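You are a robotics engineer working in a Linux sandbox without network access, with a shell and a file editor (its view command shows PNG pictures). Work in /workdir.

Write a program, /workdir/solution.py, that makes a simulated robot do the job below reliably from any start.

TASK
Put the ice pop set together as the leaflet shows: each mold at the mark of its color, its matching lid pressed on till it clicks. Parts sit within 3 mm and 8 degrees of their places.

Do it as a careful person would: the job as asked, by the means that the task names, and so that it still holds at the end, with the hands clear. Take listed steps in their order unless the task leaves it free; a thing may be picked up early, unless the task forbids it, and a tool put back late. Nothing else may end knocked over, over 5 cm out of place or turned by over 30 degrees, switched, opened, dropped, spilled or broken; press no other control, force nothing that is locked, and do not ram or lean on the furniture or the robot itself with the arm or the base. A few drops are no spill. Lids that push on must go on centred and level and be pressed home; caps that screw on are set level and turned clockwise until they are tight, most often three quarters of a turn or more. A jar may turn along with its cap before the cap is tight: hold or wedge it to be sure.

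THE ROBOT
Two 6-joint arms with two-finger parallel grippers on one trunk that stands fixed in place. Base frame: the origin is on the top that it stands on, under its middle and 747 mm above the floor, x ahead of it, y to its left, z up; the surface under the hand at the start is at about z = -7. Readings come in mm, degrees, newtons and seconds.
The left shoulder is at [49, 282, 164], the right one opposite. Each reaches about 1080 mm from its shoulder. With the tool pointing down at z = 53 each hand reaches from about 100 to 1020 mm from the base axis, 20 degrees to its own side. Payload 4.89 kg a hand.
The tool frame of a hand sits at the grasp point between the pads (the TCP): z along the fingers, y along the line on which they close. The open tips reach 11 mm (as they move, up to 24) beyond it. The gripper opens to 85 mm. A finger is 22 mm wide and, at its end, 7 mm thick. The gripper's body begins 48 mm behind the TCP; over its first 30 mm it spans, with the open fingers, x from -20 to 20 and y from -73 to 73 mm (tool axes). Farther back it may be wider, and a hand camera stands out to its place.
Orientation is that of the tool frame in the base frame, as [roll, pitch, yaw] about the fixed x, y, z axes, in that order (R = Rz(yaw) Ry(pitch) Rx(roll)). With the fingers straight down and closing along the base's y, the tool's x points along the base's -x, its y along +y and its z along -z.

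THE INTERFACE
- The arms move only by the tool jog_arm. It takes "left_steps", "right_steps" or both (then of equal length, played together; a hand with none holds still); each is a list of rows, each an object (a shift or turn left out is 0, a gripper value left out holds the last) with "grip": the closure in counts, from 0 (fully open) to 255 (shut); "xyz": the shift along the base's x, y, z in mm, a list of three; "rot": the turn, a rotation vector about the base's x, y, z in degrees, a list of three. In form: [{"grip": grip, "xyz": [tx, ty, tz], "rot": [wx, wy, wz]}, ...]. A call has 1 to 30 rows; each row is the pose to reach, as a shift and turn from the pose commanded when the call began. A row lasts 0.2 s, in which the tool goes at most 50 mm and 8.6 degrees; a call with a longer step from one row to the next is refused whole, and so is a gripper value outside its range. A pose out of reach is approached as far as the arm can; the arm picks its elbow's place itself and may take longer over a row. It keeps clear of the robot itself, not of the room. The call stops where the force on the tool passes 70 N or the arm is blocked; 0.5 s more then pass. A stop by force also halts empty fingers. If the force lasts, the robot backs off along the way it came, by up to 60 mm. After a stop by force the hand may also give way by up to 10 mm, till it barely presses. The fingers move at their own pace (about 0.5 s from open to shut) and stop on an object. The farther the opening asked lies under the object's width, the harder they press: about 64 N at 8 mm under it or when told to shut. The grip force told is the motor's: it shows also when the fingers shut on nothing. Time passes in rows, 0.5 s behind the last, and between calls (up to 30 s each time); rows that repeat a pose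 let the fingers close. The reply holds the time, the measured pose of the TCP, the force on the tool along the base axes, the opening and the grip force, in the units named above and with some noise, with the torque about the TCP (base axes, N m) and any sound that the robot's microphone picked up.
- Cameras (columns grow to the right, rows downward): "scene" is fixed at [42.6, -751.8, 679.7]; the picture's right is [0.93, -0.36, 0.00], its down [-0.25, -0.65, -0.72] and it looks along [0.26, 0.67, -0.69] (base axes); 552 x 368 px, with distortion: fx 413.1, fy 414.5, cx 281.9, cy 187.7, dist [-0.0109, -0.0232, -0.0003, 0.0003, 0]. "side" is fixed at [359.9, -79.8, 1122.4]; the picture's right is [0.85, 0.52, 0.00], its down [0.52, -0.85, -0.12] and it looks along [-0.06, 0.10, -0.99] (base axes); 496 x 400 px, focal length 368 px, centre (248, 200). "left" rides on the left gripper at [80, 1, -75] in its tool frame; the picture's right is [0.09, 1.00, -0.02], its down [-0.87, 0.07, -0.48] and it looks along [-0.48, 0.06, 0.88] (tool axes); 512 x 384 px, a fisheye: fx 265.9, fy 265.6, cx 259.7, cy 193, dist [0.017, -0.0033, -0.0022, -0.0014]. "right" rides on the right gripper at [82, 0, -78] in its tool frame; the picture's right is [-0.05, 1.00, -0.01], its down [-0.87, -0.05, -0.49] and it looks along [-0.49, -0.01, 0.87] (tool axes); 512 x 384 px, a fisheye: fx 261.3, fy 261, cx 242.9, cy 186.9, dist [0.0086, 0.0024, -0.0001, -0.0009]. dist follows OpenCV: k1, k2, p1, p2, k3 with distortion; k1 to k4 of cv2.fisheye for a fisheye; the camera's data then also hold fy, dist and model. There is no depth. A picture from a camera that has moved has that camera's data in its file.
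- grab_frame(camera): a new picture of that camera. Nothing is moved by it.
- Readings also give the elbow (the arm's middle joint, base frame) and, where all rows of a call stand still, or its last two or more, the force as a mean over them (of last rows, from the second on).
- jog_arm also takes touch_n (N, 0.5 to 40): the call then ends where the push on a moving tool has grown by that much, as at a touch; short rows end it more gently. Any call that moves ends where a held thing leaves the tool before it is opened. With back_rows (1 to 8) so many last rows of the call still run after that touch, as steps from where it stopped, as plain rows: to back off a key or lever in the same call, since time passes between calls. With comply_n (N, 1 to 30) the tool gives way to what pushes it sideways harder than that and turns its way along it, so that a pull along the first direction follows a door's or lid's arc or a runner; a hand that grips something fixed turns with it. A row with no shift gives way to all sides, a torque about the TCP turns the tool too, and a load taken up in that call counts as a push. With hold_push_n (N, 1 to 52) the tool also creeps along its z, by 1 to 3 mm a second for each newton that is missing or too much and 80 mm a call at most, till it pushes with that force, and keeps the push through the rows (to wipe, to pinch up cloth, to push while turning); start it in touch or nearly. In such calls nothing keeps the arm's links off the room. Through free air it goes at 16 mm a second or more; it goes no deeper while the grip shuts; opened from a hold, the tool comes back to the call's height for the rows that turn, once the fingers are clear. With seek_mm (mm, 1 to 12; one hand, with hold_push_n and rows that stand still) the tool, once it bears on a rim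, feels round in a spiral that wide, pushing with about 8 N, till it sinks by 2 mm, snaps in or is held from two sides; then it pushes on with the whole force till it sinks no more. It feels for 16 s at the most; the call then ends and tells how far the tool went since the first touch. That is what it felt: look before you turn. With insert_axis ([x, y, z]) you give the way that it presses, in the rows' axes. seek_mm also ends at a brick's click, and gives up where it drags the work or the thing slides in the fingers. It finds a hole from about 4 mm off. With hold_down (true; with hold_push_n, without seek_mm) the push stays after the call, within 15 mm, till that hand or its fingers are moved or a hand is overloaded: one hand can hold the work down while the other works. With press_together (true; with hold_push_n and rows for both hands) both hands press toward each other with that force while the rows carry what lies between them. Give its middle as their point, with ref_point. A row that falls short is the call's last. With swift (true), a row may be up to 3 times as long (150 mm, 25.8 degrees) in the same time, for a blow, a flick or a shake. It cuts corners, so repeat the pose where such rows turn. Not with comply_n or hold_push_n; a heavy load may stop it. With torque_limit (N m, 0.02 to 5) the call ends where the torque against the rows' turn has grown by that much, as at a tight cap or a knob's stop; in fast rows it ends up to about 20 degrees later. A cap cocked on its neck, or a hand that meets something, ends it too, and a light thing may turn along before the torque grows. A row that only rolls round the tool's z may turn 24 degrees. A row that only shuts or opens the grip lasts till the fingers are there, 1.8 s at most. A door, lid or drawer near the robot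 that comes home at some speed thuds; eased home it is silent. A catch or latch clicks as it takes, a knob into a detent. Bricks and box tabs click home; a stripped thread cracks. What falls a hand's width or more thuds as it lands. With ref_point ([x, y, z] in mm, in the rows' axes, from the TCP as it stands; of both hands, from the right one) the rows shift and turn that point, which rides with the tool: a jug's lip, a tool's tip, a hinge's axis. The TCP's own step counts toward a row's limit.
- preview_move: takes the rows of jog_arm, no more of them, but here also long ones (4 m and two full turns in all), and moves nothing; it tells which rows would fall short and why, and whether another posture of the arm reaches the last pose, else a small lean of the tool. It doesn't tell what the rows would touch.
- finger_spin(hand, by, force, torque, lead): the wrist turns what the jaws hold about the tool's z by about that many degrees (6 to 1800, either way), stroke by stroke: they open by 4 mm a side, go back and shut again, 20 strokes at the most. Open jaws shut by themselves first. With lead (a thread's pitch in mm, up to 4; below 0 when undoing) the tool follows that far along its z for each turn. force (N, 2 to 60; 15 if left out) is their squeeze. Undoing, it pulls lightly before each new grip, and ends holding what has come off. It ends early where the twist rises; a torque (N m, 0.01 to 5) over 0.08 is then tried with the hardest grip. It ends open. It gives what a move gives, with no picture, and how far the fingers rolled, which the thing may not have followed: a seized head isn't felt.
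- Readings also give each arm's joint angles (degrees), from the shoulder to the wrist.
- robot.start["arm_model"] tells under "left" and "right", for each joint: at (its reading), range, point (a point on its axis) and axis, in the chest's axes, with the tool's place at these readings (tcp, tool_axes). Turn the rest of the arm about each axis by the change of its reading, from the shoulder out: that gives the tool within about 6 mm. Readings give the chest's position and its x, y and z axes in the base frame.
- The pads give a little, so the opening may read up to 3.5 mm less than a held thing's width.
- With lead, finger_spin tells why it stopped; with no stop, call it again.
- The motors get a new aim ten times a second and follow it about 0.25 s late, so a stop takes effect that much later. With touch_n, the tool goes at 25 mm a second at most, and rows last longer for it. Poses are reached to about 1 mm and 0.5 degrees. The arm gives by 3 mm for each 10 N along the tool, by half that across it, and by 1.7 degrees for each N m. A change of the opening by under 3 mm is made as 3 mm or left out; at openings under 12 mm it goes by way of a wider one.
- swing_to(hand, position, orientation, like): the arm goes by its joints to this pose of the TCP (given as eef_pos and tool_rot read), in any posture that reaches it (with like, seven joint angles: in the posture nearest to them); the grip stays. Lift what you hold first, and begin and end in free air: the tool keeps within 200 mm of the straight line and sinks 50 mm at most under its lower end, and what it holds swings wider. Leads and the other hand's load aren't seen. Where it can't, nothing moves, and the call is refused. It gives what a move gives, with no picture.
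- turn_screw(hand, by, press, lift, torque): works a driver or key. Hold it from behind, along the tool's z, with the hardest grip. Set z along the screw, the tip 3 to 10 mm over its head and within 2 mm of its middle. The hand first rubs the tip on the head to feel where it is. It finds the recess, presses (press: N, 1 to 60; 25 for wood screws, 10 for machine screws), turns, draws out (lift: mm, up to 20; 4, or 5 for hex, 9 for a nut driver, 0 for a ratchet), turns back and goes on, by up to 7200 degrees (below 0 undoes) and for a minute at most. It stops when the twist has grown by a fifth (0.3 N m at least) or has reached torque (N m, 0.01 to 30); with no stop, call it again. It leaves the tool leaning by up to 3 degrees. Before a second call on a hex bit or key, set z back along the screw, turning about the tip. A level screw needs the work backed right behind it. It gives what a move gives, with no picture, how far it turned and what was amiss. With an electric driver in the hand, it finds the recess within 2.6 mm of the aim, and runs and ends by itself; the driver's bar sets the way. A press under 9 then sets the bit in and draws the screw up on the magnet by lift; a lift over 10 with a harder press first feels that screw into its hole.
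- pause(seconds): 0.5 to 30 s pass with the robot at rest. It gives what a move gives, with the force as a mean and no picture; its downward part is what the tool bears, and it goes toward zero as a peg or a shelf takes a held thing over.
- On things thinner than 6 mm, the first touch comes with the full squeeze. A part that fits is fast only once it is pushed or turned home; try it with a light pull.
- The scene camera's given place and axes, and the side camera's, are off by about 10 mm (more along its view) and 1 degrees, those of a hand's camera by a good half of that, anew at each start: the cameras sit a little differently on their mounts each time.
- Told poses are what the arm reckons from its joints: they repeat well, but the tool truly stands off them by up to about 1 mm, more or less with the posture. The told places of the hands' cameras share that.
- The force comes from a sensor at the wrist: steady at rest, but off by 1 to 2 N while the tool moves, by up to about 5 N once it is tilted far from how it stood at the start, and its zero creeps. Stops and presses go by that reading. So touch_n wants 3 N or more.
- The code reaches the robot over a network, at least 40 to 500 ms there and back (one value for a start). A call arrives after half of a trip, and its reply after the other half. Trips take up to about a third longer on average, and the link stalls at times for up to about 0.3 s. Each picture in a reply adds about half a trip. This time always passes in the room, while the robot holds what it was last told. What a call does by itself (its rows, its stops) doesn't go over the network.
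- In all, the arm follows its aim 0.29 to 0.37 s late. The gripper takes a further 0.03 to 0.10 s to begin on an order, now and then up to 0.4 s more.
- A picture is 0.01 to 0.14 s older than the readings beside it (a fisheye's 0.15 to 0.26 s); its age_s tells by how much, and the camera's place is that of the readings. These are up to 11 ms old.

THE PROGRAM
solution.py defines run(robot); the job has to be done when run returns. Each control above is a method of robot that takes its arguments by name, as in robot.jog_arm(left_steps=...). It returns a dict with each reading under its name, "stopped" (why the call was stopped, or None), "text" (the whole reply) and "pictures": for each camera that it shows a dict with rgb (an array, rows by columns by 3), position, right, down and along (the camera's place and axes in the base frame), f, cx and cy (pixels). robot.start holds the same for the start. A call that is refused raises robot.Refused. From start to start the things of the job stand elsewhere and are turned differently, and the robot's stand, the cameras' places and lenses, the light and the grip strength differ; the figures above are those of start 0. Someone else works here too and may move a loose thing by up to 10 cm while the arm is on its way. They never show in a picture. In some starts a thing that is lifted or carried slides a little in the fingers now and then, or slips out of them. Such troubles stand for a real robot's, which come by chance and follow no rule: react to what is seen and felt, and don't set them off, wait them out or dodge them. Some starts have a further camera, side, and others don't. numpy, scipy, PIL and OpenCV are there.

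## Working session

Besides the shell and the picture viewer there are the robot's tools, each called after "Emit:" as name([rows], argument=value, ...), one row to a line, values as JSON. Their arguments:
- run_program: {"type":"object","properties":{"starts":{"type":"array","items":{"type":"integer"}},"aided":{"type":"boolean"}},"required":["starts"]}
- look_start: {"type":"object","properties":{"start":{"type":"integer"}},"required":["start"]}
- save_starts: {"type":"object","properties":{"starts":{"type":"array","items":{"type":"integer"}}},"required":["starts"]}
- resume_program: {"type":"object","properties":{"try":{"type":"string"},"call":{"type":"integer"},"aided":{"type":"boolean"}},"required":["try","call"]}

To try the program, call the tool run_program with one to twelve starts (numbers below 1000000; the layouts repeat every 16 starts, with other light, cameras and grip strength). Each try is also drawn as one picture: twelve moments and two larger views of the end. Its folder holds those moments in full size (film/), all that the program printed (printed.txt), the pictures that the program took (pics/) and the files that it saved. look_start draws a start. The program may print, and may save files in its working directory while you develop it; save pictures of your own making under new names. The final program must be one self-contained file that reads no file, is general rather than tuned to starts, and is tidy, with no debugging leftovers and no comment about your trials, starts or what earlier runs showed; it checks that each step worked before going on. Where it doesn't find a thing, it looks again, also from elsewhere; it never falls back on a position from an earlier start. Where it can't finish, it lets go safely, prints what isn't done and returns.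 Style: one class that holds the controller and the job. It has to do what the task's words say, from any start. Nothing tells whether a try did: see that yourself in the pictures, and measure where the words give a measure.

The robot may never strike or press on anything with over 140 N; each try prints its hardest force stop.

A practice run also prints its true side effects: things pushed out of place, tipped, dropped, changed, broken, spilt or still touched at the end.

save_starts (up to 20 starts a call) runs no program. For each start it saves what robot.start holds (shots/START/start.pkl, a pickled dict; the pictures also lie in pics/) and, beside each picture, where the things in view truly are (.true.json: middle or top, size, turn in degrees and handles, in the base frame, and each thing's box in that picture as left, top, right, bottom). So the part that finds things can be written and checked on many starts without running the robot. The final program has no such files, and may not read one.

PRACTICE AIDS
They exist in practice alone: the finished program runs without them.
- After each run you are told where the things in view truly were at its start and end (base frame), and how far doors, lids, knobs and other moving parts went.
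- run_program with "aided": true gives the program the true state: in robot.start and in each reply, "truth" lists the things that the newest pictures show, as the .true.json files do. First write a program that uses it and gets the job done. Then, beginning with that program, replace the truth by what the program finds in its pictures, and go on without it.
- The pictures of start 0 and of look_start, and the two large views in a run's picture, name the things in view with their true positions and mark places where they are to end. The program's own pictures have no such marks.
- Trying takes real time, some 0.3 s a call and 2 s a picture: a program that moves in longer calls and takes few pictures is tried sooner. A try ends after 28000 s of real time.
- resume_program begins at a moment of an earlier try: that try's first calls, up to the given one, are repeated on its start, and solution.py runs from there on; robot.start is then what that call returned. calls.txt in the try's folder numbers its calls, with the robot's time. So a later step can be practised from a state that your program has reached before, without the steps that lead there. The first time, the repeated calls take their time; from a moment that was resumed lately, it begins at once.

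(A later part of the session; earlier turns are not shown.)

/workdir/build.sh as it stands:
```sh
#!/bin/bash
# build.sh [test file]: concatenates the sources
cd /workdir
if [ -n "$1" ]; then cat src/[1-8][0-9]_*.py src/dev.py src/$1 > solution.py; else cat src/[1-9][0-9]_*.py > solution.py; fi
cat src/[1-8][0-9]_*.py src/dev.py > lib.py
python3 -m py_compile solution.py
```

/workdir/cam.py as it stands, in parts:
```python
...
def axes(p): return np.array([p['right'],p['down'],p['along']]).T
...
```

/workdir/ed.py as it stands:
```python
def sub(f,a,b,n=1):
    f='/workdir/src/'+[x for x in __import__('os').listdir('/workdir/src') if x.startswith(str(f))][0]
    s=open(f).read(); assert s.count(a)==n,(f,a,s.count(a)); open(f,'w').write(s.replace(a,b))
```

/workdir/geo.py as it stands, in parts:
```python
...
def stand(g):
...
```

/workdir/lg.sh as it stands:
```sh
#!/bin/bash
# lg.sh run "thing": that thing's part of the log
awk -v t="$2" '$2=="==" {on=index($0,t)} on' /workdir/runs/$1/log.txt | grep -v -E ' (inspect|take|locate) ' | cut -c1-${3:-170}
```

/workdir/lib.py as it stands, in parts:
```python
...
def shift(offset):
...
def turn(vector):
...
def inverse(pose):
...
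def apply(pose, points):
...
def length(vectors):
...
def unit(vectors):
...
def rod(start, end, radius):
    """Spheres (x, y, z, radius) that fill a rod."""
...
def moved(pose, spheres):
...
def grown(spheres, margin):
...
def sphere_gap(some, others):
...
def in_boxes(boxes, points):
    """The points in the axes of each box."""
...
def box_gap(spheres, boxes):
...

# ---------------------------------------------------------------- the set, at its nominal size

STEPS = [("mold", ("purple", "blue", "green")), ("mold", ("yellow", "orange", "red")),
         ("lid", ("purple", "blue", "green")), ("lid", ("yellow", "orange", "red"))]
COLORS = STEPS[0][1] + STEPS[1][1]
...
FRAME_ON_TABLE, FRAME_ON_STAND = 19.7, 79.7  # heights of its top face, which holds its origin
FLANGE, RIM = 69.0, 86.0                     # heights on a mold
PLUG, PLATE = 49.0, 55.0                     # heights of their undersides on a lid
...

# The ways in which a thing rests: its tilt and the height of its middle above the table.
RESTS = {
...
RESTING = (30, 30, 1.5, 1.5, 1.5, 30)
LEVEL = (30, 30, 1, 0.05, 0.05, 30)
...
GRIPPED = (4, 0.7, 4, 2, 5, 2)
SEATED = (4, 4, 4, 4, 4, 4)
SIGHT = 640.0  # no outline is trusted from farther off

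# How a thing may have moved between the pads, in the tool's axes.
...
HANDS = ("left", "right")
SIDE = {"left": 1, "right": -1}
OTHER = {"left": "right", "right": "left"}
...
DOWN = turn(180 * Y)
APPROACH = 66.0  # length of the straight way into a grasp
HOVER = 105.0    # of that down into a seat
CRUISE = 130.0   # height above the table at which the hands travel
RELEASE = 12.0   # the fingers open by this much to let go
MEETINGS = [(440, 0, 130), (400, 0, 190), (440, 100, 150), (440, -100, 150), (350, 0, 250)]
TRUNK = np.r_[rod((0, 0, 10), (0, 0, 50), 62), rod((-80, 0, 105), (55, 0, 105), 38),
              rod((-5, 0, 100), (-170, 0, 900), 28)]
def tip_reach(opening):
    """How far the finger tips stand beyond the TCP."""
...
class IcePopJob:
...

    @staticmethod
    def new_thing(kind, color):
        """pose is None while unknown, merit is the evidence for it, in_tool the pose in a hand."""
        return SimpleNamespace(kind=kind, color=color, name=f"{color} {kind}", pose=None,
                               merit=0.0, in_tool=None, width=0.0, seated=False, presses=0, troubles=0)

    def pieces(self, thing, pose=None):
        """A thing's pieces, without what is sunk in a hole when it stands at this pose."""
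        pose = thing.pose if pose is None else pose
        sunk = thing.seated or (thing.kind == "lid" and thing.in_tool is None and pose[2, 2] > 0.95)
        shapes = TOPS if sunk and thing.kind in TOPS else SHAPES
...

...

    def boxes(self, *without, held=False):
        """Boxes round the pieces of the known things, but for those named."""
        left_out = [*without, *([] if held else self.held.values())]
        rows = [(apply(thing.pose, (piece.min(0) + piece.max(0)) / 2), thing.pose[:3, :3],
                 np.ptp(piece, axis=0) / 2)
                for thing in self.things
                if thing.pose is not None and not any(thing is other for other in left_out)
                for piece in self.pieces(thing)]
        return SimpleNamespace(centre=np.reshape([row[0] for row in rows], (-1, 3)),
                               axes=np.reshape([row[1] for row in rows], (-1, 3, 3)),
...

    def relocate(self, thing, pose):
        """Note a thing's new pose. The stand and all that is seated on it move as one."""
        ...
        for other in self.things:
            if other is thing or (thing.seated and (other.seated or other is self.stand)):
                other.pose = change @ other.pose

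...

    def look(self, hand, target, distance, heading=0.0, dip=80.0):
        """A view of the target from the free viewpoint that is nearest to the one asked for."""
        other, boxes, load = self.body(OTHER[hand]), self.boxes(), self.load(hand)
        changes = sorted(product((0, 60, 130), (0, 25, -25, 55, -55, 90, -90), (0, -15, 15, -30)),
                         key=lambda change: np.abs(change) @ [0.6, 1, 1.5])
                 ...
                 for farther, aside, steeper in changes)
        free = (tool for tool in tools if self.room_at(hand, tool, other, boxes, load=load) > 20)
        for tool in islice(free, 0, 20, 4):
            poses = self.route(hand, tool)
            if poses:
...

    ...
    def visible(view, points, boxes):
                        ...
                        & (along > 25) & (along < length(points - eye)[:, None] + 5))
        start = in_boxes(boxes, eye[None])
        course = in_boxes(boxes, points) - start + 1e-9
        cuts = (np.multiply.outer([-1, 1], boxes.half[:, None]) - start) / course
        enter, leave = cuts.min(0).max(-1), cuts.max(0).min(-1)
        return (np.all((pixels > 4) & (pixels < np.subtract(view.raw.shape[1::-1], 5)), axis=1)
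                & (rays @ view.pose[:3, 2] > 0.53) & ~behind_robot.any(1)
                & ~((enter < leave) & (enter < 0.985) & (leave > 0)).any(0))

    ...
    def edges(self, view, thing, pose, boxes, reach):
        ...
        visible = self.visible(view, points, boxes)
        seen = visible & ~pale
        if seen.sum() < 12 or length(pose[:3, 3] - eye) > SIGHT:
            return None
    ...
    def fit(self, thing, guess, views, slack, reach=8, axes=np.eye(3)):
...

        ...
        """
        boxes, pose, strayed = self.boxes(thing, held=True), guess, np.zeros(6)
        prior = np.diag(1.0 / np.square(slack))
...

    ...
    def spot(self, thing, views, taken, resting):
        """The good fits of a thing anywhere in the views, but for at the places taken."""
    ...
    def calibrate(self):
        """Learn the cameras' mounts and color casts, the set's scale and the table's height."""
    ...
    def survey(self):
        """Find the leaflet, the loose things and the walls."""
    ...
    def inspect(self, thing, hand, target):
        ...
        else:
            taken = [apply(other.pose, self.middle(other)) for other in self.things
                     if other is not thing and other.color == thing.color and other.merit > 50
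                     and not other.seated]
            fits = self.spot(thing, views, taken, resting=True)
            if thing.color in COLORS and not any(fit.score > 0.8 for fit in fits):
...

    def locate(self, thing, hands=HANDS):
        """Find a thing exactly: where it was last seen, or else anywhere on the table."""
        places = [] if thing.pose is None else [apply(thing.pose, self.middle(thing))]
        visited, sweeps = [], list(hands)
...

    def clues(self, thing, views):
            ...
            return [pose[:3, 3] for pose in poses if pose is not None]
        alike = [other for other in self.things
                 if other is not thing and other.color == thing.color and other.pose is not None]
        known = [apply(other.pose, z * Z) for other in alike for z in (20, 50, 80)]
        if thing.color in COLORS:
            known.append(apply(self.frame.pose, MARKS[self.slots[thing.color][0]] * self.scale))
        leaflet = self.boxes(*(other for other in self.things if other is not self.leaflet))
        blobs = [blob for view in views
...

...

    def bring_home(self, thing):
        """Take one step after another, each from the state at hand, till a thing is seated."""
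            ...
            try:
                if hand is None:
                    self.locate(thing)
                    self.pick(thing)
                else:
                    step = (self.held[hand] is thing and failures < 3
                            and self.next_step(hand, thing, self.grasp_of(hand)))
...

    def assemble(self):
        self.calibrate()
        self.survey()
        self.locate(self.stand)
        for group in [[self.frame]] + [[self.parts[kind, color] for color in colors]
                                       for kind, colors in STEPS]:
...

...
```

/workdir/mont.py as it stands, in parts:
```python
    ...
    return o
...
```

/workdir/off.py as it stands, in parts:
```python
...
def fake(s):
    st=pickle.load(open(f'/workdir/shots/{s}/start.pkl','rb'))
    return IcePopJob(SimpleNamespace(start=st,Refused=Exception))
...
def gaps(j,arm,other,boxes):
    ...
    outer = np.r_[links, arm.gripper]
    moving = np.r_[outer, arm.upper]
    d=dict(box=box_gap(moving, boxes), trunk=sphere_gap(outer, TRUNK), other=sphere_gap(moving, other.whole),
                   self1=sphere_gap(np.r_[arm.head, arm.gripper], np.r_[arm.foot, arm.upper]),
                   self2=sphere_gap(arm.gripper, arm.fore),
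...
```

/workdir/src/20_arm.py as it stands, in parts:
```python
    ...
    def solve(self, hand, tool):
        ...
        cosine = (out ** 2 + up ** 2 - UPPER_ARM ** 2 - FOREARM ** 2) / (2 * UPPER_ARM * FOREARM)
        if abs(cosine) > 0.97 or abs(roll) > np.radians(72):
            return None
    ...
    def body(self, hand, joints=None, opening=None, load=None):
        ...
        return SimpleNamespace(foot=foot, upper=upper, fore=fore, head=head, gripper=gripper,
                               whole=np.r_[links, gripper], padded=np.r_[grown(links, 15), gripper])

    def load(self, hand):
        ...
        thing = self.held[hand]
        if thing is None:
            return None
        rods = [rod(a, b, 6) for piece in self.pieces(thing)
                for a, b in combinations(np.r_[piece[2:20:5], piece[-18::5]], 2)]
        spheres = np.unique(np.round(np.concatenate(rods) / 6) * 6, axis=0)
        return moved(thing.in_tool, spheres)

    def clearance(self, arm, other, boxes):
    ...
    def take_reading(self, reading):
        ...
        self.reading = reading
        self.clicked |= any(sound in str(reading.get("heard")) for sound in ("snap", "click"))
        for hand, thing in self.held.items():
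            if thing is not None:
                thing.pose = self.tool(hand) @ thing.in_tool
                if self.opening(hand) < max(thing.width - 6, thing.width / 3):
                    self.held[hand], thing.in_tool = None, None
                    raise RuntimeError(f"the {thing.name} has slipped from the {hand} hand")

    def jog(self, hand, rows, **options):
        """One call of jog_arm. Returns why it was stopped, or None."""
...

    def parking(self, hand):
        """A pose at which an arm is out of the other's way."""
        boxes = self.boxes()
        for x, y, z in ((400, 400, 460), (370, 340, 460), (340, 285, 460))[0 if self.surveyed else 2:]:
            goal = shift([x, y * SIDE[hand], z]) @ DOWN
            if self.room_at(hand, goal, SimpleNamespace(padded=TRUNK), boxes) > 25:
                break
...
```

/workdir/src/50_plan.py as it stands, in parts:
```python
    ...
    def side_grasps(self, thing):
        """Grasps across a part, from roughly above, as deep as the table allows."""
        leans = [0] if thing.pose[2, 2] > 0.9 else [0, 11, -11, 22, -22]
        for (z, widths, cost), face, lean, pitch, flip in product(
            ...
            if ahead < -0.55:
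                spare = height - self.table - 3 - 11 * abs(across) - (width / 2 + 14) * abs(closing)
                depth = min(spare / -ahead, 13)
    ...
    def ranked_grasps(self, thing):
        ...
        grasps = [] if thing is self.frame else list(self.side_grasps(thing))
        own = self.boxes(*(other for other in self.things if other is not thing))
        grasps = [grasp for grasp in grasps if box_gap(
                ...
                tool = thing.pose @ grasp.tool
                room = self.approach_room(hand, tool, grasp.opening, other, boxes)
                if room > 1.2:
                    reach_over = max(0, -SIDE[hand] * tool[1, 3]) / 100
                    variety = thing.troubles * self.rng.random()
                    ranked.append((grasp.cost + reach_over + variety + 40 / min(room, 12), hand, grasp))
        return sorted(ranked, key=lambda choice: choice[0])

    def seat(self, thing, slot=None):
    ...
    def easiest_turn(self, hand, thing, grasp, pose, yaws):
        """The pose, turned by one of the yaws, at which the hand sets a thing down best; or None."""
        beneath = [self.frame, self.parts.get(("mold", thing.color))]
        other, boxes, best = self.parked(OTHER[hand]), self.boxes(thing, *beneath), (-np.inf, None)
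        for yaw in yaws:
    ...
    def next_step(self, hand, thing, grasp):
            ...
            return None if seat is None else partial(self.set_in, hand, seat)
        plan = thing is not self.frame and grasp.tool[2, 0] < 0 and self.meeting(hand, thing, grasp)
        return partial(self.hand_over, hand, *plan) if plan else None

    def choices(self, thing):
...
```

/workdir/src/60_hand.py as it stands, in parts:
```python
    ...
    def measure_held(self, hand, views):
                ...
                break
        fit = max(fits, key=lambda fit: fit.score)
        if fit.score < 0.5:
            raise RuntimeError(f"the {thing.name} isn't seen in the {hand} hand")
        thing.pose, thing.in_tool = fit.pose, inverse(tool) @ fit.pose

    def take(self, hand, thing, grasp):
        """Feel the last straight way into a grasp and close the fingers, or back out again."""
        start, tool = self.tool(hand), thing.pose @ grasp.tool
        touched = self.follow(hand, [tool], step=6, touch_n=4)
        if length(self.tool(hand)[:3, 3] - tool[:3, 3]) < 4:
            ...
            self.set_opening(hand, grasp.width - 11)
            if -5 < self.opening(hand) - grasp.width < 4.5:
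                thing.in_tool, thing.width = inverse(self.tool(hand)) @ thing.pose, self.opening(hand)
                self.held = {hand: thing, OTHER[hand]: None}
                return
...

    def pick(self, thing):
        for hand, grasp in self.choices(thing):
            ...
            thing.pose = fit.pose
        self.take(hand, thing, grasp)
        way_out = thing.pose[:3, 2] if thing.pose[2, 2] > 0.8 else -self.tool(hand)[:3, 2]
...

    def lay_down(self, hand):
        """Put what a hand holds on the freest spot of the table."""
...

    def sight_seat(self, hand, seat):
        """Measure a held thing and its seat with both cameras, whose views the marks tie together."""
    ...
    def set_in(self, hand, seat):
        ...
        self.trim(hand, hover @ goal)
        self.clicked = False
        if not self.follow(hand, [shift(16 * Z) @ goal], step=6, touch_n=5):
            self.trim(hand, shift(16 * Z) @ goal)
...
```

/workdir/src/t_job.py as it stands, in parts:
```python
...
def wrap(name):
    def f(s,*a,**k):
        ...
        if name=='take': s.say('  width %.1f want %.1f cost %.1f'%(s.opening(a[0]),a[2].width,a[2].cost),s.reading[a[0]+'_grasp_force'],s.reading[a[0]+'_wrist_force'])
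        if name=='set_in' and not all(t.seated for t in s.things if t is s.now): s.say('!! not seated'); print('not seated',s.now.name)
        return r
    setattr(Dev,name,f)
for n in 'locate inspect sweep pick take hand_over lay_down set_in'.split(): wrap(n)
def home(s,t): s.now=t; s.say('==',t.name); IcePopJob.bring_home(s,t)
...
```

```bash
cd /workdir && python3 - <<'EOF'
from ed import sub
# ---- head
sub(10,'''

# ---------------------------------------------------------------- the set, at''','''

def screened(boxes, eye, points):
    """Which points lie behind a box."""
    start = in_boxes(boxes, eye[None])
    course = in_boxes(boxes, points) - start + 1e-9
    cuts = (np.multiply.outer([-1, 1], boxes.half[:, None]) - start) / course
    enter, leave = cuts.min(0).max(-1), cuts.max(0).min(-1)
    return ((enter < leave) & (enter < 0.985) & (leave > 0)).any(0)


# ---------------------------------------------------------------- the set, at''')
sub(10,"        self.clicked = False\n","")
sub(10,'''        return SimpleNamespace(kind=kind, color=color, name=f"{color} {kind}", pose=None,
                               merit=0.0, in_tool=None, width=0.0, seated=False, presses=0, troubles=0)
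''','''        return SimpleNamespace(kind=kind, color=color, name=f"{color} {kind}", pose=None, merit=0.0,
                               in_tool=None, width=0.0, seated=False, clicked=False, troubles=0)

    def twin(self, thing):
        """A mold's lid, or a lid's mold."""
        return self.parts.get(("lid" if thing.kind == "mold" else "mold", thing.color))

    def base(self, thing):
        return self.stand if thing is self.frame else self.frame
''')
sub(10,'''    def boxes(self, *without, held=False):
        """Boxes round the pieces of the known things, but for those named."""
        left_out = [*without, *([] if held else self.held.values())]
        rows = [(apply(thing.pose, (piece.min(0) + piece.max(0)) / 2), thing.pose[:3, :3],
                 np.ptp(piece, axis=0) / 2)
                for thing in self.things
                if thing.pose is not None and not any(thing is other for other in left_out)
                for piece in self.pieces(thing)]
''','''    def spheres(self, thing):
        """Spheres on a thing, in its own axes."""
        rods = [rod(a, b, 6) for piece in self.pieces(thing)
                for a, b in combinations(np.r_[piece[2:20:5], piece[-18::5]], 2)]
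        return np.unique(np.round(np.concatenate(rods) / 6) * 6, axis=0)

    def obstacles(self, *without):
        """Boxes round all things but those named and those held."""
        left_out = [*without, *self.held.values()]
        return self.boxes(thing for thing in self.things
                          if not any(thing is other for other in left_out))

    def boxes(self, things):
        """Boxes round the pieces of those things whose poses are known."""
        rows = [(apply(thing.pose, (piece.min(0) + piece.max(0)) / 2), thing.pose[:3, :3],
                 np.ptp(piece, axis=0) / 2)
                for thing in things if thing is not None and thing.pose is not None
                for piece in self.pieces(thing)]
''')
sub(10,"if other is thing or (thing.seated and (other.seated or other is self.stand)):","if other is thing or (thing.seated and other.seated):")
sub(10,"SEATED = (4, 4, 4, 4, 4, 4)\n","SEATED = (4, 4, 4, 4, 4, 4)\nUNMOVED = (3, 3, 0.2, 0.2, 0.2, 3)\n")
sub(10,"# The ways in which a thing rests","# The height on a thing at which it bears on its seat.\nBEARINGS = {\"mold\": FLANGE, \"lid\": PLATE, \"frame\": 0.0}\n\n# The ways in which a thing rests")
import re,glob
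for f in glob.glob('src/[2-7]0_*.py')+['off.py','plan_test.py']:
    s=open(f).read()
    s=s.replace("self.boxes(thing, held=True)","self.BOXES(other for other in self.things if other is not thing)")
    s=s.replace("self.boxes(*(other for other in self.things if other is not self.leaflet))","self.BOXES([self.leaflet])")
    s=s.replace("self.boxes(*(other for other in self.things if other is not thing))","self.BOXES([thing])")
    s=s.replace(".boxes(",".obstacles(").replace("BOXES","boxes"); open(f,'w').write(s)
# ---- arm
sub(20,"if abs(cosine) > 0.97 or","if not -0.97 < cosine < 0.93 or")
sub(20,"padded=np.r_[grown(links, 15), gripper])","padded=np.r_[grown(links, 25), gripper])")
sub(20,'''        if thing is None:
            return None
        rods = [rod(a, b, 6) for piece in self.pieces(thing)
                for a, b in combinations(np.r_[piece[2:20:5], piece[-18::5]], 2)]
        spheres = np.unique(np.round(np.concatenate(rods) / 6) * 6, axis=0)
        return moved(thing.in_tool, spheres)
''','''        return None if thing is None else moved(thing.in_tool, self.spheres(thing))
''')
sub(20,'''        moving = np.r_[outer, arm.upper]
        return min(box_gap(moving, boxes), sphere_gap(outer, TRUNK), sphere_gap(moving, other.padded),
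''','''        return min(box_gap(np.r_[outer, arm.upper], boxes), sphere_gap(outer, TRUNK),
                   sphere_gap(grown(np.r_[arm.upper, arm.fore, arm.head], 25), other.whole),
                   sphere_gap(arm.gripper, other.padded),
''')
sub(20,"SimpleNamespace(padded=TRUNK)","SimpleNamespace(whole=TRUNK, padded=TRUNK)")
sub(20,'''        self.clicked |= any(sound in str(reading.get("heard")) for sound in ("snap", "click"))
''','')
sub(20,'''                thing.pose = self.tool(hand) @ thing.in_tool
                if self.opening(hand) < max(thing.width - 6, thing.width / 3):
                    self.held[hand], thing.in_tool = None, None
''','''                thing.pose = self.tool(hand) @ thing.in_tool
                thing.clicked |= any(sound in str(reading.get("heard")) for sound in ("snap", "click"))
                if self.opening(hand) < max(thing.width - 6, thing.width / 3):
                    self.held[hand], thing.in_tool, thing.merit = None, None, 0.0
                    thing.pose[2, 3] += self.table + 25 - apply(thing.pose, self.middle(thing))[2]
''')
sub(20,'''        for x, y, z in ((400, 400, 460), (370, 340, 460), (340, 285, 460))[0 if self.surveyed else 2:]:
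            goal = shift([x, y * SIDE[hand], z]) @ DOWN
''','''        for x, y in ((400, 400), (370, 340), (340, 285))[0 if self.surveyed else 2:]:
            goal = shift([x, y * SIDE[hand], 460 if self.held[hand] is None else 220]) @ DOWN
''')
sub(20,'''    def parking(self, hand):''','''    def back_off(self):
        """Raise a hand that has been left in a tight spot."""
        for hand in HANDS:
            other, boxes, load = self.body(OTHER[hand]), self.obstacles(), self.load(hand)
            tools = [self.tool(hand), shift(50 * Z) @ self.tool(hand)]
            here, above = (self.room_at(hand, tool, other, boxes, load=load) for tool in tools)
            if here < min(above, 3):
                self.follow(hand, tools[1:], step=6, touch_n=8)

    def parking(self, hand):''')
# ---- see
sub(30,'''    def look(self, hand, target, distance, heading=0.0, dip=80.0):
        """A view of the target from the free viewpoint that is nearest to the one asked for."""
        other, boxes, load = self.body(OTHER[hand]), self.obstacles(), self.load(hand)
''','''    def look(self, hand, target, distance, heading, dip, reserved=()):
        """A view of the target from the free viewpoint that is nearest to the one asked for.

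        The viewpoint also leaves room for the other arm in the reserved postures.
        """
        others, boxes = [self.body(OTHER[hand]), *reserved], self.obstacles()
''')
sub(30,"        free = (tool for tool in tools if self.room_at(hand, tool, other, boxes, load=load) > 20)\n",
"        free = (tool for tool in tools\n                if all(self.room_at(hand, tool, other, boxes) > 15 for other in others))\n")
sub(30,'''        start = in_boxes(boxes, eye[None])
        course = in_boxes(boxes, points) - start + 1e-9
        cuts = (np.multiply.outer([-1, 1], boxes.half[:, None]) - start) / course
        enter, leave = cuts.min(0).max(-1), cuts.max(0).min(-1)
''','')
sub(30,"& ~((enter < leave) & (enter < 0.985) & (leave > 0)).any(0))","& ~screened(boxes, eye, points))")
sub(30,'''        seen = visible & ~pale
''','''        blends = screened(self.boxes([self.twin(thing)]), eye, 4 * (points + 1.5 * normals) - 3 * eye)
        seen = visible & ~pale & ~blends
''')
sub(30,'''        boxes, pose, strayed = self.boxes(other for other in self.things if other is not thing), guess, np.zeros(6)
        prior = np.diag(1.0 / np.square(slack))
''','''        boxes = self.boxes(other for other in self.things if other is not thing)
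        pose, strayed, prior = guess, np.zeros(6), np.diag(1.0 / np.square(slack))
''')
sub(40,'''        alike = [other for other in self.things
                 if other is not thing and other.color == thing.color and other.pose is not None]
        known = [apply(other.pose, z * Z) for other in alike for z in (20, 50, 80)]
''','''        twin = self.twin(thing)
        known = [apply(twin.pose, z * Z) for z in (20, 50, 80) if twin and twin.pose is not None]
''')
sub(40,'''            taken = [apply(other.pose, self.middle(other)) for other in self.things
                     if other is not thing and other.color == thing.color and other.merit > 50
                     and not other.seated]
''','''            twin = self.twin(thing)
            loose = twin and twin.merit > 50 and not twin.seated
            taken = [apply(twin.pose, self.middle(twin))] if loose else []
''')
# ---- plan
sub(50,'''        """Grasps across a part, from roughly above, as deep as the table allows."""
''','''        """Grasps across a part, from roughly above, as deep as what it lies on allows."""
        floor = max(apply(thing.pose, np.concatenate(self.pieces(thing)))[:, 2].min() - 1, self.table)
''')
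sub(50,"spare = height - self.table - 3","spare = height - floor - 3")
sub(50,'''                room = self.approach_room(hand, tool, grasp.opening, other, boxes)
                if room > 1.2:
''','''                room = self.approach_room(hand, tool, grasp.opening, other, boxes)
                if -3 < room < 4:
                    grasp = SimpleNamespace(tool=grasp.tool, width=grasp.width, opening=grasp.width + 9,
                                            cost=grasp.cost + 4)
                    room = self.approach_room(hand, tool, grasp.opening, other, boxes)
                if room > 1.2:
''')
sub(50,'''        beneath = [self.frame, self.parts.get(("mold", thing.color))]
''','''        beneath = [self.frame, self.twin(thing) if thing.kind == "lid" else None]
''')
sub(50,'''        plan = thing is not self.frame and grasp.tool[2, 0] < 0 and self.meeting(hand, thing, grasp)
        return partial(self.hand_over, hand, *plan) if plan else None
''','''        if thing is self.frame or grasp.tool[2, 0] > 0 or self.easiest_turn(
                OTHER[hand], thing, self.top_grasps(thing)[0], self.seat(thing), (0, 180)) is None:
            return None
        plan = self.meeting(hand, thing, grasp)
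        return plan and partial(self.hand_over, hand, *plan)
''')
open('src/50_plan.py','a').write('''
    def pushes(self, thing):
        """Strokes (hand, start, shift) that push a lying part into the open, the best first."""
        boxes, spheres = self.obstacles(thing), moved(thing.pose, self.spheres(thing))
        middle = apply(thing.pose, self.middle(thing))
        strokes = []
        for heading in range(0, 360, 20):
            way = turn(heading * Z)[:3, 0]
            gaps = [box_gap(moved(shift(way * far), spheres), boxes) for far in (0, 15, 30, STROKE)]
            if min(gaps) > min(gaps[0], 0) - 2:
                outlying = length((middle + STROKE * way)[:2] - [400, 0])
                strokes.append((outlying / 3 - min(gaps[-1], 50) + 5 * self.rng.random(), heading, way))
        for _, heading, way in sorted(strokes):
            behind = ((middle - spheres[:, :3]) @ way).max() + 20
            tips = np.r_[(middle - behind * way)[:2], max(middle[2] - 8, self.table + 9)]
            stroke = (STROKE + 10) * way
            for lean, hand, spin in product((0 * X, 22 * X, -22 * X, 22 * Y, -22 * Y), HANDS, range(4)):
                tool = (shift(tips) @ turn(heading * Z) @ turn(lean) @ turn(90 * spin * Z) @ DOWN
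                        @ shift(-tip_reach(0) * Z))
                other = self.parked(OTHER[hand])
                if all(self.approach_room(hand, shift(part * stroke) @ tool, 0, other, boxes) > 3
                       for part in (0, 0.5, 1)):
                    yield hand, tool, stroke
''')
sub(10,"RELEASE = 12.0 ","STROKE = 50.0    # length of a push\nRELEASE = 12.0 ")
EOF
python3 - <<'EOF'
s=open('/workdir/src/60_hand.py').read()
head=s[:s.index("    def pick(self, thing):")]
mid=s[s.index("    def lay_down(self, hand):"):s.index("    def sight_seat(")]
head=head.replace('''        fit = max(fits, key=lambda fit: fit.score)
        if fit.score < 0.5:
''','''        fit = max(fits, key=lambda fit: fit.score + 0.07 * (fit is fits[0]))
        if fit.score < (0.35 if fit is fits[0] else 0.5):
''').replace('''            if -5 < self.opening(hand) - grasp.width < 4.5:
                thing.in_tool, thing.width = inverse(self.tool(hand)) @ thing.pose, self.opening(hand)
''','''            if -5 < self.opening(hand) - grasp.width < 5.5:
                thing.in_tool = inverse(self.tool(hand)) @ thing.pose
                thing.width = min(self.opening(hand), grasp.width)
''')
new=head+'''    def nudge(self, thing):
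        """Push a part that can't be gripped where it lies, with shut fingers."""
        for hand, tool, stroke in islice(self.pushes(thing), 6):
            if self.come_near(hand, tool, 0):
                if not self.follow(hand, [tool], step=6, touch_n=4):
                    self.follow(hand, [shift(stroke) @ tool], step=6, touch_n=4)
                    thing.pose = shift(STROKE * unit(stroke)) @ thing.pose
                self.follow(hand, [self.tool(hand) @ shift(-APPROACH * Z)], step=15)
                return
        raise RuntimeError(f"no hand can get at the {thing.name}")

    def come_near(self, hand, tool, opening):
        """Go to the start of the straight way to a pose. Tells whether there was a way."""
        self.park(OTHER[hand])
        self.set_opening(hand, opening)
        poses = self.route(hand, tool @ shift(-APPROACH * Z))
        if poses:
            self.arrive(hand, poses)
        return bool(poses)

    def pick(self, thing):
        """Pick a thing up. A lid that lies loose in its seat is pressed on instead."""
        for hand, grasp in self.choices(thing):
            if self.come_near(hand, thing.pose @ grasp.tool, grasp.opening):
                break
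        else:
            self.nudge(thing)
            return
        fit = self.fit(thing, thing.pose, [self.picture(hand)], UNMOVED)
        strayed = length(fit.middle - apply(thing.pose, self.middle(thing)))
        if fit.seen > 0.3 and (fit.score < 0.45 - 0.1 * thing.troubles or strayed > 4 + thing.troubles):
            raise RuntimeError(f"the {thing.name} isn't where it was")
        self.take(hand, thing, grasp)
        if self.at_seat(thing):
            self.finish(hand)
            return
        way_out = thing.pose[:3, 2] if thing.pose[2, 2] > 0.8 else -self.tool(hand)[:3, 2]
        self.arrive(hand, [shift(APPROACH * way_out) @ self.tool(hand)], step=15)
        self.measure_held(hand, [self.picture(hand)])

    def hand_over(self, giver, pose, grasp):
        taker, thing = OTHER[giver], self.held[giver]
        self.park(taker)
        self.travel(giver, pose @ inverse(thing.in_tool))
        self.set_opening(taker, grasp.opening)
        self.travel(taker, pose @ grasp.tool @ shift(-APPROACH * Z))
        views = [self.picture(giver), self.picture(taker)]
        self.measure_held(giver, views)
        fit = self.fit(thing, thing.pose, views[1:], CENTRED, 5, self.tool(taker)[:3, :3])
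        tool = (fit.pose if fit.score > 0.4 else thing.pose) @ grasp.tool
        if self.approach_room(taker, tool, grasp.opening, self.body(giver), self.obstacles()) < 2:
            raise RuntimeError(f"the {thing.name} has slid in the {giver} hand")
        self.arrive(taker, [tool @ shift(-40 * Z)], step=20)
        self.take(taker, thing, grasp, tool)
        self.let_go(giver, -APPROACH * self.tool(giver)[:3, 2])
        self.measure_held(taker, [self.picture(giver), self.picture(taker)])

'''+mid+'''    def side_view(self, hand, seat):
        """The other camera's view of what a hand holds over a seat."""
        thing, helper = self.held[hand], OTHER[hand]
        ahead = seat[:3, 1] * -np.sign(seat[:3, 1] @ [0.8, SIDE[helper], 0])
        heading = np.degrees(np.arctan2(ahead[1], ahead[0])) + 8 * thing.troubles * self.rng.normal()
        lowered = self.body(hand, self.solve(hand, seat @ inverse(thing.in_tool)))
        return self.look(helper, apply(thing.pose, self.middle(thing)), 290, heading, 40, [lowered])

    def sight_seat(self, hand, seat):
        """Measure a held thing and its seat with both cameras, whose views the marks tie together."""
        thing, base = self.held[hand], self.base(self.held[hand])
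        views = [self.side_view(hand, seat), self.picture(hand)]
        if thing is self.frame:
            self.measure_held(hand, views[1:])
        fits = [self.fit(self.frame, self.frame.pose, [view], RESTING) for view in views]
        if min(fit.score for fit in fits) > 0.7:
            hole = apply(inverse(self.frame.pose), seat[:3, 3]) * [1, 1, 0]
            views[0].pose = shift(apply(fits[1].pose, hole) - apply(fits[0].pose, hole)) @ views[0].pose
        fit = self.fit(base, base.pose, views, LEVEL)
        if fit.score < 0.6 or length(fit.pose[:3, 3] - base.pose[:3, 3]) > 8:
            self.locate(base)
            raise RuntimeError(f"the {base.name} wasn't where it had been")
        if thing is not self.frame:
            seat = fit.pose @ inverse(base.pose) @ seat
            self.relocate(base, fit.pose)
            self.measure_held(hand, views)
        return seat

    def set_in(self, hand, seat):
        """Lower a thing into its seat till it is felt there."""
        thing = self.held[hand]
        hover = shift((35 if thing is self.frame else HOVER) * Z)
        self.park(OTHER[hand])
        self.travel(hand, hover @ seat @ inverse(thing.in_tool))
        goal = self.sight_seat(hand, seat) @ inverse(thing.in_tool)
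        self.trim(hand, hover @ goal)
        felt = self.follow(hand, [shift(16 * Z) @ goal], step=6, touch_n=5)
        if not felt:
            self.trim(hand, shift(16 * Z) @ goal)
            felt = self.follow(hand, [shift(-8 * Z) @ goal], step=2, touch_n=5)
        if 4.5 < self.tool(hand)[2, 3] - goal[2, 3] < 15 and not thing.clicked:
            self.jog(hand, [{}] * 4, hold_push_n=12, seek_mm=4, insert_axis=[0, 0, -1])
        if not thing.clicked and (not felt or self.tool(hand)[2, 3] - goal[2, 3] > 5.5):
            self.follow(hand, [hover @ goal], step=15)
            self.locate(self.base(thing))
            raise RuntimeError(f"the {thing.name} hasn't gone in")
        self.finish(hand)

    def press(self, hand):
        """Press a lid on, harder and harder till it clicks, and ease off again."""
        lid = self.held[hand]
        for force in (15, 28, 40, 52):
            if not lid.clicked:
                self.jog(hand, [{}] * 10, hold_push_n=force, insert_axis=[0, 0, -1])
        if not lid.clicked:
            self.jog(hand, [{"xyz": [0, 0, -2.5]}] * 4)
        for _ in range(4):
            force = np.array(self.reading[f"{hand}_wrist_force"])
            if force[2] > 5:
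                self.jog(hand, [{"xyz": (force * [0.1, 0.1, 0.25]).tolist()}] * 2)

    def try_pull(self, hand):
        """Lift a lid that was silent. It is fast if its mold comes along, and is then put back."""
        lid, mold, down = self.held[hand], self.twin(self.held[hand]), self.tool(hand)
        self.arrive(hand, [shift(25 * Z) @ down], step=5)
        views = [self.side_view(hand, shift(-25 * Z) @ lid.pose)]
        stayed, came = (self.fit(mold, shift(up * Z) @ mold.pose, views, SEATED, 5) for up in (0, 25))
        if stayed.score > came.score:
            raise RuntimeError(f"the {lid.name} hasn't clicked")
        lid.clicked = True
        self.follow(hand, [down], step=3, touch_n=5)

    def finish(self, hand):
        """Press a lid on, let go of what is in its seat, and check it by its click or by eye."""
        thing, base = self.held[hand], self.base(self.held[hand])
        if thing.kind == "lid" and self.tool(hand)[2, 2] < -0.985:
            self.press(hand)
            if not thing.clicked:
                self.try_pull(hand)
        self.let_go(hand, 80 * Z)
        if thing.kind != "lid":
            views = [self.picture(each) for each in HANDS]
            below = self.fit(base, base.pose, views, LEVEL, 12)
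            if below.score < 0.6:
                self.locate(base)
                return
            self.relocate(base, below.pose)
            fit = self.fit(thing, thing.pose, views, SEATED)
            thing.pose = fit.pose
            if fit.score > 0.5 and self.at_seat(thing):
                self.note_seated(thing)
        elif thing.clicked:
            self.note_seated(thing)
        self.park(OTHER[hand])

    def at_seat(self, thing):
        """Whether a thing's pose is that of its seat. A lid may still stand proud."""
        if thing is not self.frame and not self.frame.seated:
            return False
        bearing = shift(BEARINGS[thing.kind] * self.scale * Z)
        off = inverse(self.seat(thing) @ bearing) @ thing.pose @ bearing
        aside, above, angle = SEAT_TOLERANCES[thing.kind]
        return (length(off[:2, 3]) < aside and abs(off[2, 3]) < above
                and min(abs(off[0, 0]), off[2, 2]) > np.cos(np.radians(angle)))

    def note_seated(self, thing):
        if thing is self.frame:
            yaw = np.degrees(np.arctan2(thing.pose[1, 0], thing.pose[0, 0]))
            self.stand.pose = shift(thing.pose[:3, 3] - FRAME_ON_STAND * self.scale * Z) @ turn(yaw * Z)
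        thing.pose = self.seat(thing)
        thing.seated = self.stand.seated = True
'''
new=new.replace('''    def take(self, hand, thing, grasp):''','''    def take(self, hand, thing, grasp, tool):''').replace('''        start, tool = self.tool(hand), thing.pose @ grasp.tool
''','''        start = self.tool(hand)
''').replace("thing.in_tool = inverse(self.tool(hand)) @ thing.pose","thing.in_tool = inverse(self.tool(hand)) @ tool @ inverse(grasp.tool)").replace("self.take(hand, thing, grasp)","self.take(hand, thing, grasp, thing.pose @ grasp.tool)")
open('/workdir/src/60_hand.py','w').write(new)
import sys; sys.path.insert(0,'/workdir')
from ed import sub
sub(10,"UNMOVED = (3, 3, 0.2, 0.2, 0.2, 3)\n","UNMOVED = (3, 3, 0.2, 0.2, 0.2, 3)\nCENTRED = (0.1, 2, 0.1, 0.05, 0.05, 0.05)\n")
sub(10,'''"frame": 0.0}

# The ways''','''"frame": 0.0}

# How far it may seem to be off its seat: sideways, in height and in angle.
SEAT_TOLERANCES = {"mold": (4, 3.5, 7), "lid": (5, 6.5, 9), "frame": (7, 4, 2.2)}

# The ways''')
sub(40,'''    def locate(self, thing, hands=HANDS):
        """Find a thing exactly: where it was last seen, or else anywhere on the table."""
''','''    def locate(self, thing):
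        """Find a thing exactly: where it was last seen, or else anywhere on the table."""
        hands = [hand for hand in HANDS if self.held[hand] is None]
''')
sub(70,'''                if hand is None:
                    self.locate(thing)
                    self.pick(thing)
                else:
''','''                self.back_off()
                if hand is None:
                    self.fetch(thing)
                else:
''')
sub(70,'''    def bring_home(self, thing):''','''    def fetch(self, thing):
        """Find a thing and pick it up, unless it turns out to be home already."""
        self.locate(thing)
        if thing is self.frame:
            self.locate(self.stand)
        if thing.clicked or (thing.kind != "lid" and self.at_seat(thing)):
            self.note_seated(thing)
        else:
            self.pick(thing)

    def bring_home(self, thing):''')
sub(70,'''        self.calibrate()
        self.survey()
        self.locate(self.stand)
''','''        self.insist(self.calibrate)
        self.insist(self.survey)
''')
sub(70,'''    def assemble(self):''','''    @staticmethod
    def insist(step):
        for _ in range(2):
            try:
                return step()
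            except RuntimeError as trouble:
                print(f"Looking again: {trouble}")
        return step()

    def assemble(self):''')
sub('t_job',"hand_over lay_down set_in'","hand_over lay_down set_in nudge try_pull finish'")
sub('t_job',"if name=='set_in' and","if name=='finish' and")
EOF
cd /workdir; ./build.sh t_job.py; OMP_NUM_THREADS=1 OPENBLAS_NUM_THREADS=1 python3 plan_test.py | grep -E '^[0-9]|NO|table|rror|File' | cut -c1-90
```

```text
0 20s rs rs rh rh rh rh ls lh lh lh lh 
   mold(152,164):l table cost7.2 room7 tilt18 z36  
   lid(220,-430):l hand_over cost10.3 room19 tilt19 z25 NOWAY
1 21s rs rs rs rh rh rh rh rh rh lh lh lh 
   mold(357,434):r hand_over cost5.7 room29 tilt6 z37 NOWAY
18 8s rs rs rh rh rh rh lh lh lh lh lh 
   lid(350,-407):r table cost13.8 room10 tilt9 z52 
3 7s rs rs rh rh rh rh rh rh rh lh lh lh lh
4 7s rs rh rh rh rh ls lh lh lh lh lh lh 
5 11s rs rs rh rh rh rh rh rh ls lh lh lh 
   mold(464,487):l table cost5.5 room26 tilt6 z42 
6 8s rs rh rh rh rh rh ls lh lh lh lh 
7 13s rs rs rs rh rh rh ls lh lh lh lh lh 
   mold(183,270):l table cost9.2 room9 tilt30 z46 
8 16s rs rs rs rs rh rh rh lh lh lh lh lh 
   lid(188,-368):l hand_over cost20.7 room16 tilt22 z19 NOWAY
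9 9s rs rs rs rh rh lh lh lh lh lh lh 
   lid(385,-194):r table cost13.7 room17 tilt4 z81  
10 17s rs rs rh rh rh rh ls lh lh lh lh lh 
   lid(220,-231):r table cost20.3 room4 tilt16 z73 
11 7s rs rs rs rh rh rh rh lh lh lh lh lh lh
12 19s rs rh rh rh rh rh ls lh lh lh lh lh lh
13 15s rs rs rh lh lh lh lh lh 
   lid(424,-278):r table cost13.7 room17 tilt4 z78  
   lid(295,-571):r hand_over cost5.2 room8 tilt4 z24 NOWAY 
14 11s rs rs rs rh rh rh rh ls lh lh lh lh 
   mold(451,121):l table cost5.7 room29 tilt6 z40 
15 8s rs rh rh rh rh rh ls lh lh lh lh lh 
```

```bash
cd /workdir && python3 - <<'EOF'
from ed import sub
sub(50,"reach_over = max(0, -SIDE[hand] * tool[1, 3]) / 100","reach_over = (max(0, 50 - SIDE[hand] * tool[1, 3]) / 140) ** 2")
sub(20,'''                thing.clicked |= any(sound in str(reading.get("heard")) for sound in ("snap", "click"))
''','''                thing.clicked |= click and thing.kind == "lid"
''')
sub(20,'''        self.reading = reading
''','''        self.reading = reading
        click = any(sound in str(reading.get("heard")) for sound in ("snap", "click"))
''')
EOF
./build.sh t_job.py; cat > a.py <<'EOF'
from off import *
j,vs=at('013_start5',690); t=named(j,'orange mold'); t.troubles=0
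t0=time.time(); print([(round(c,1),h) for c,h,g in j.ranked_grasps(t)][:5],time.time()-t0)
for h,tool,st in islice(j.pushes(t),4): print(h,zxz(tool),st)
print(time.time()-t0,zxz(t.pose))
j=world(13); j.frame.pose=j.seat(j.frame); j.slots={c:[k] for k,c in enumerate(COLORS)}
for h in HANDS: put(j,h,j.parking(h)); j.reading[h+'_width']=45
t=min((t for t in j.parts.values() if t.pose is not None),key=lambda t:length(apply(t.pose,j.middle(t))[:2]-(295,-571)))
for h,g in j.choices(t):
    goal=t.pose@g.tool@shift(-APPROACH*Z)
    a,b=j.joints(h),j.solve(h,goal)
    print('   ',b,j.route(h,goal) is not None,[gaps(j,j.body(h,q),j.body(OTHER[h]),j.obstacles()) for q in np.linspace(a,b,5)])
EOF
python3 a.py | cut -c1-250 | head -12
```

```text
[] 0.14037513732910156
left [350.9, 257.7, 32.2, 70.0, 158.0] [-56.38  20.52   0.  ]
left [350.9, 257.7, 32.2, -110.0, 158.0] [-56.38  20.52   0.  ]
right [350.9, 257.7, 32.2, -110.0, 158.0] [-56.38  20.52   0.  ]
left [350.8, 273.7, 34.0, 90.0, 180.0] [-60.   0.   0.]
1.1313862800598145 [328.2, 279.0, 9.9, -83.7, 83.6]
    [-61.78 -29.56 147.75 114.24  90.68  -9.75] False [{}, {'box': 47}, {'box': 28}, {'box': 14}, {'box': 8, 'self1': 63}]
    [-59.66 -16.19 139.41 107.36  92.11  -7.37] True [{}, {'box': 48}, {'box': 30}, {'box': 16}, {'box': 8, 'right': 66}]
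    [-58.38  -4.21 131.25  99.19  92.99  -5.64] True [{}, {'box': 49}, {'box': 31}, {'box': 17, 'right': 41}, {'box': 9, 'right': 12}]
    [-48.07 -23.14 145.67 118.01 100.47   1.68] True [{}, {'box': 55}, {'box': 40}, {'box': 28}, {'box': 18}]
    [-61.78 -29.56 147.75 114.24  90.68 170.25] True [{}, {'box': 47}, {'box': 28}, {'box': 14}, {'box': 8}]
    [-61.78 -29.56 147.75 114.24  90.68  -9.75] False [{}, {'box': 47}, {'box': 28}, {'box': 14}, {'box': 8, 'self1': 63}]
```

```bash
cd /workdir && python3 - <<'EOF'
from ed import sub
sub(20,"wanted = min(gap - 1.5 + 0.15 * length(","wanted = min(gap - 1.5 + slope * length(")
sub(20,"def way(corners, margin):","def way(corners, margin, slope):")
sub(20,"for margin, attempt in product((25, 10), range(120)):","for care, attempt in product(((25, 0.15), (10, 0.04)), range(120)):")
sub(20,"end], margin)","end], *care)")
EOF
./build.sh t_job.py
```

```text
(no output)
```

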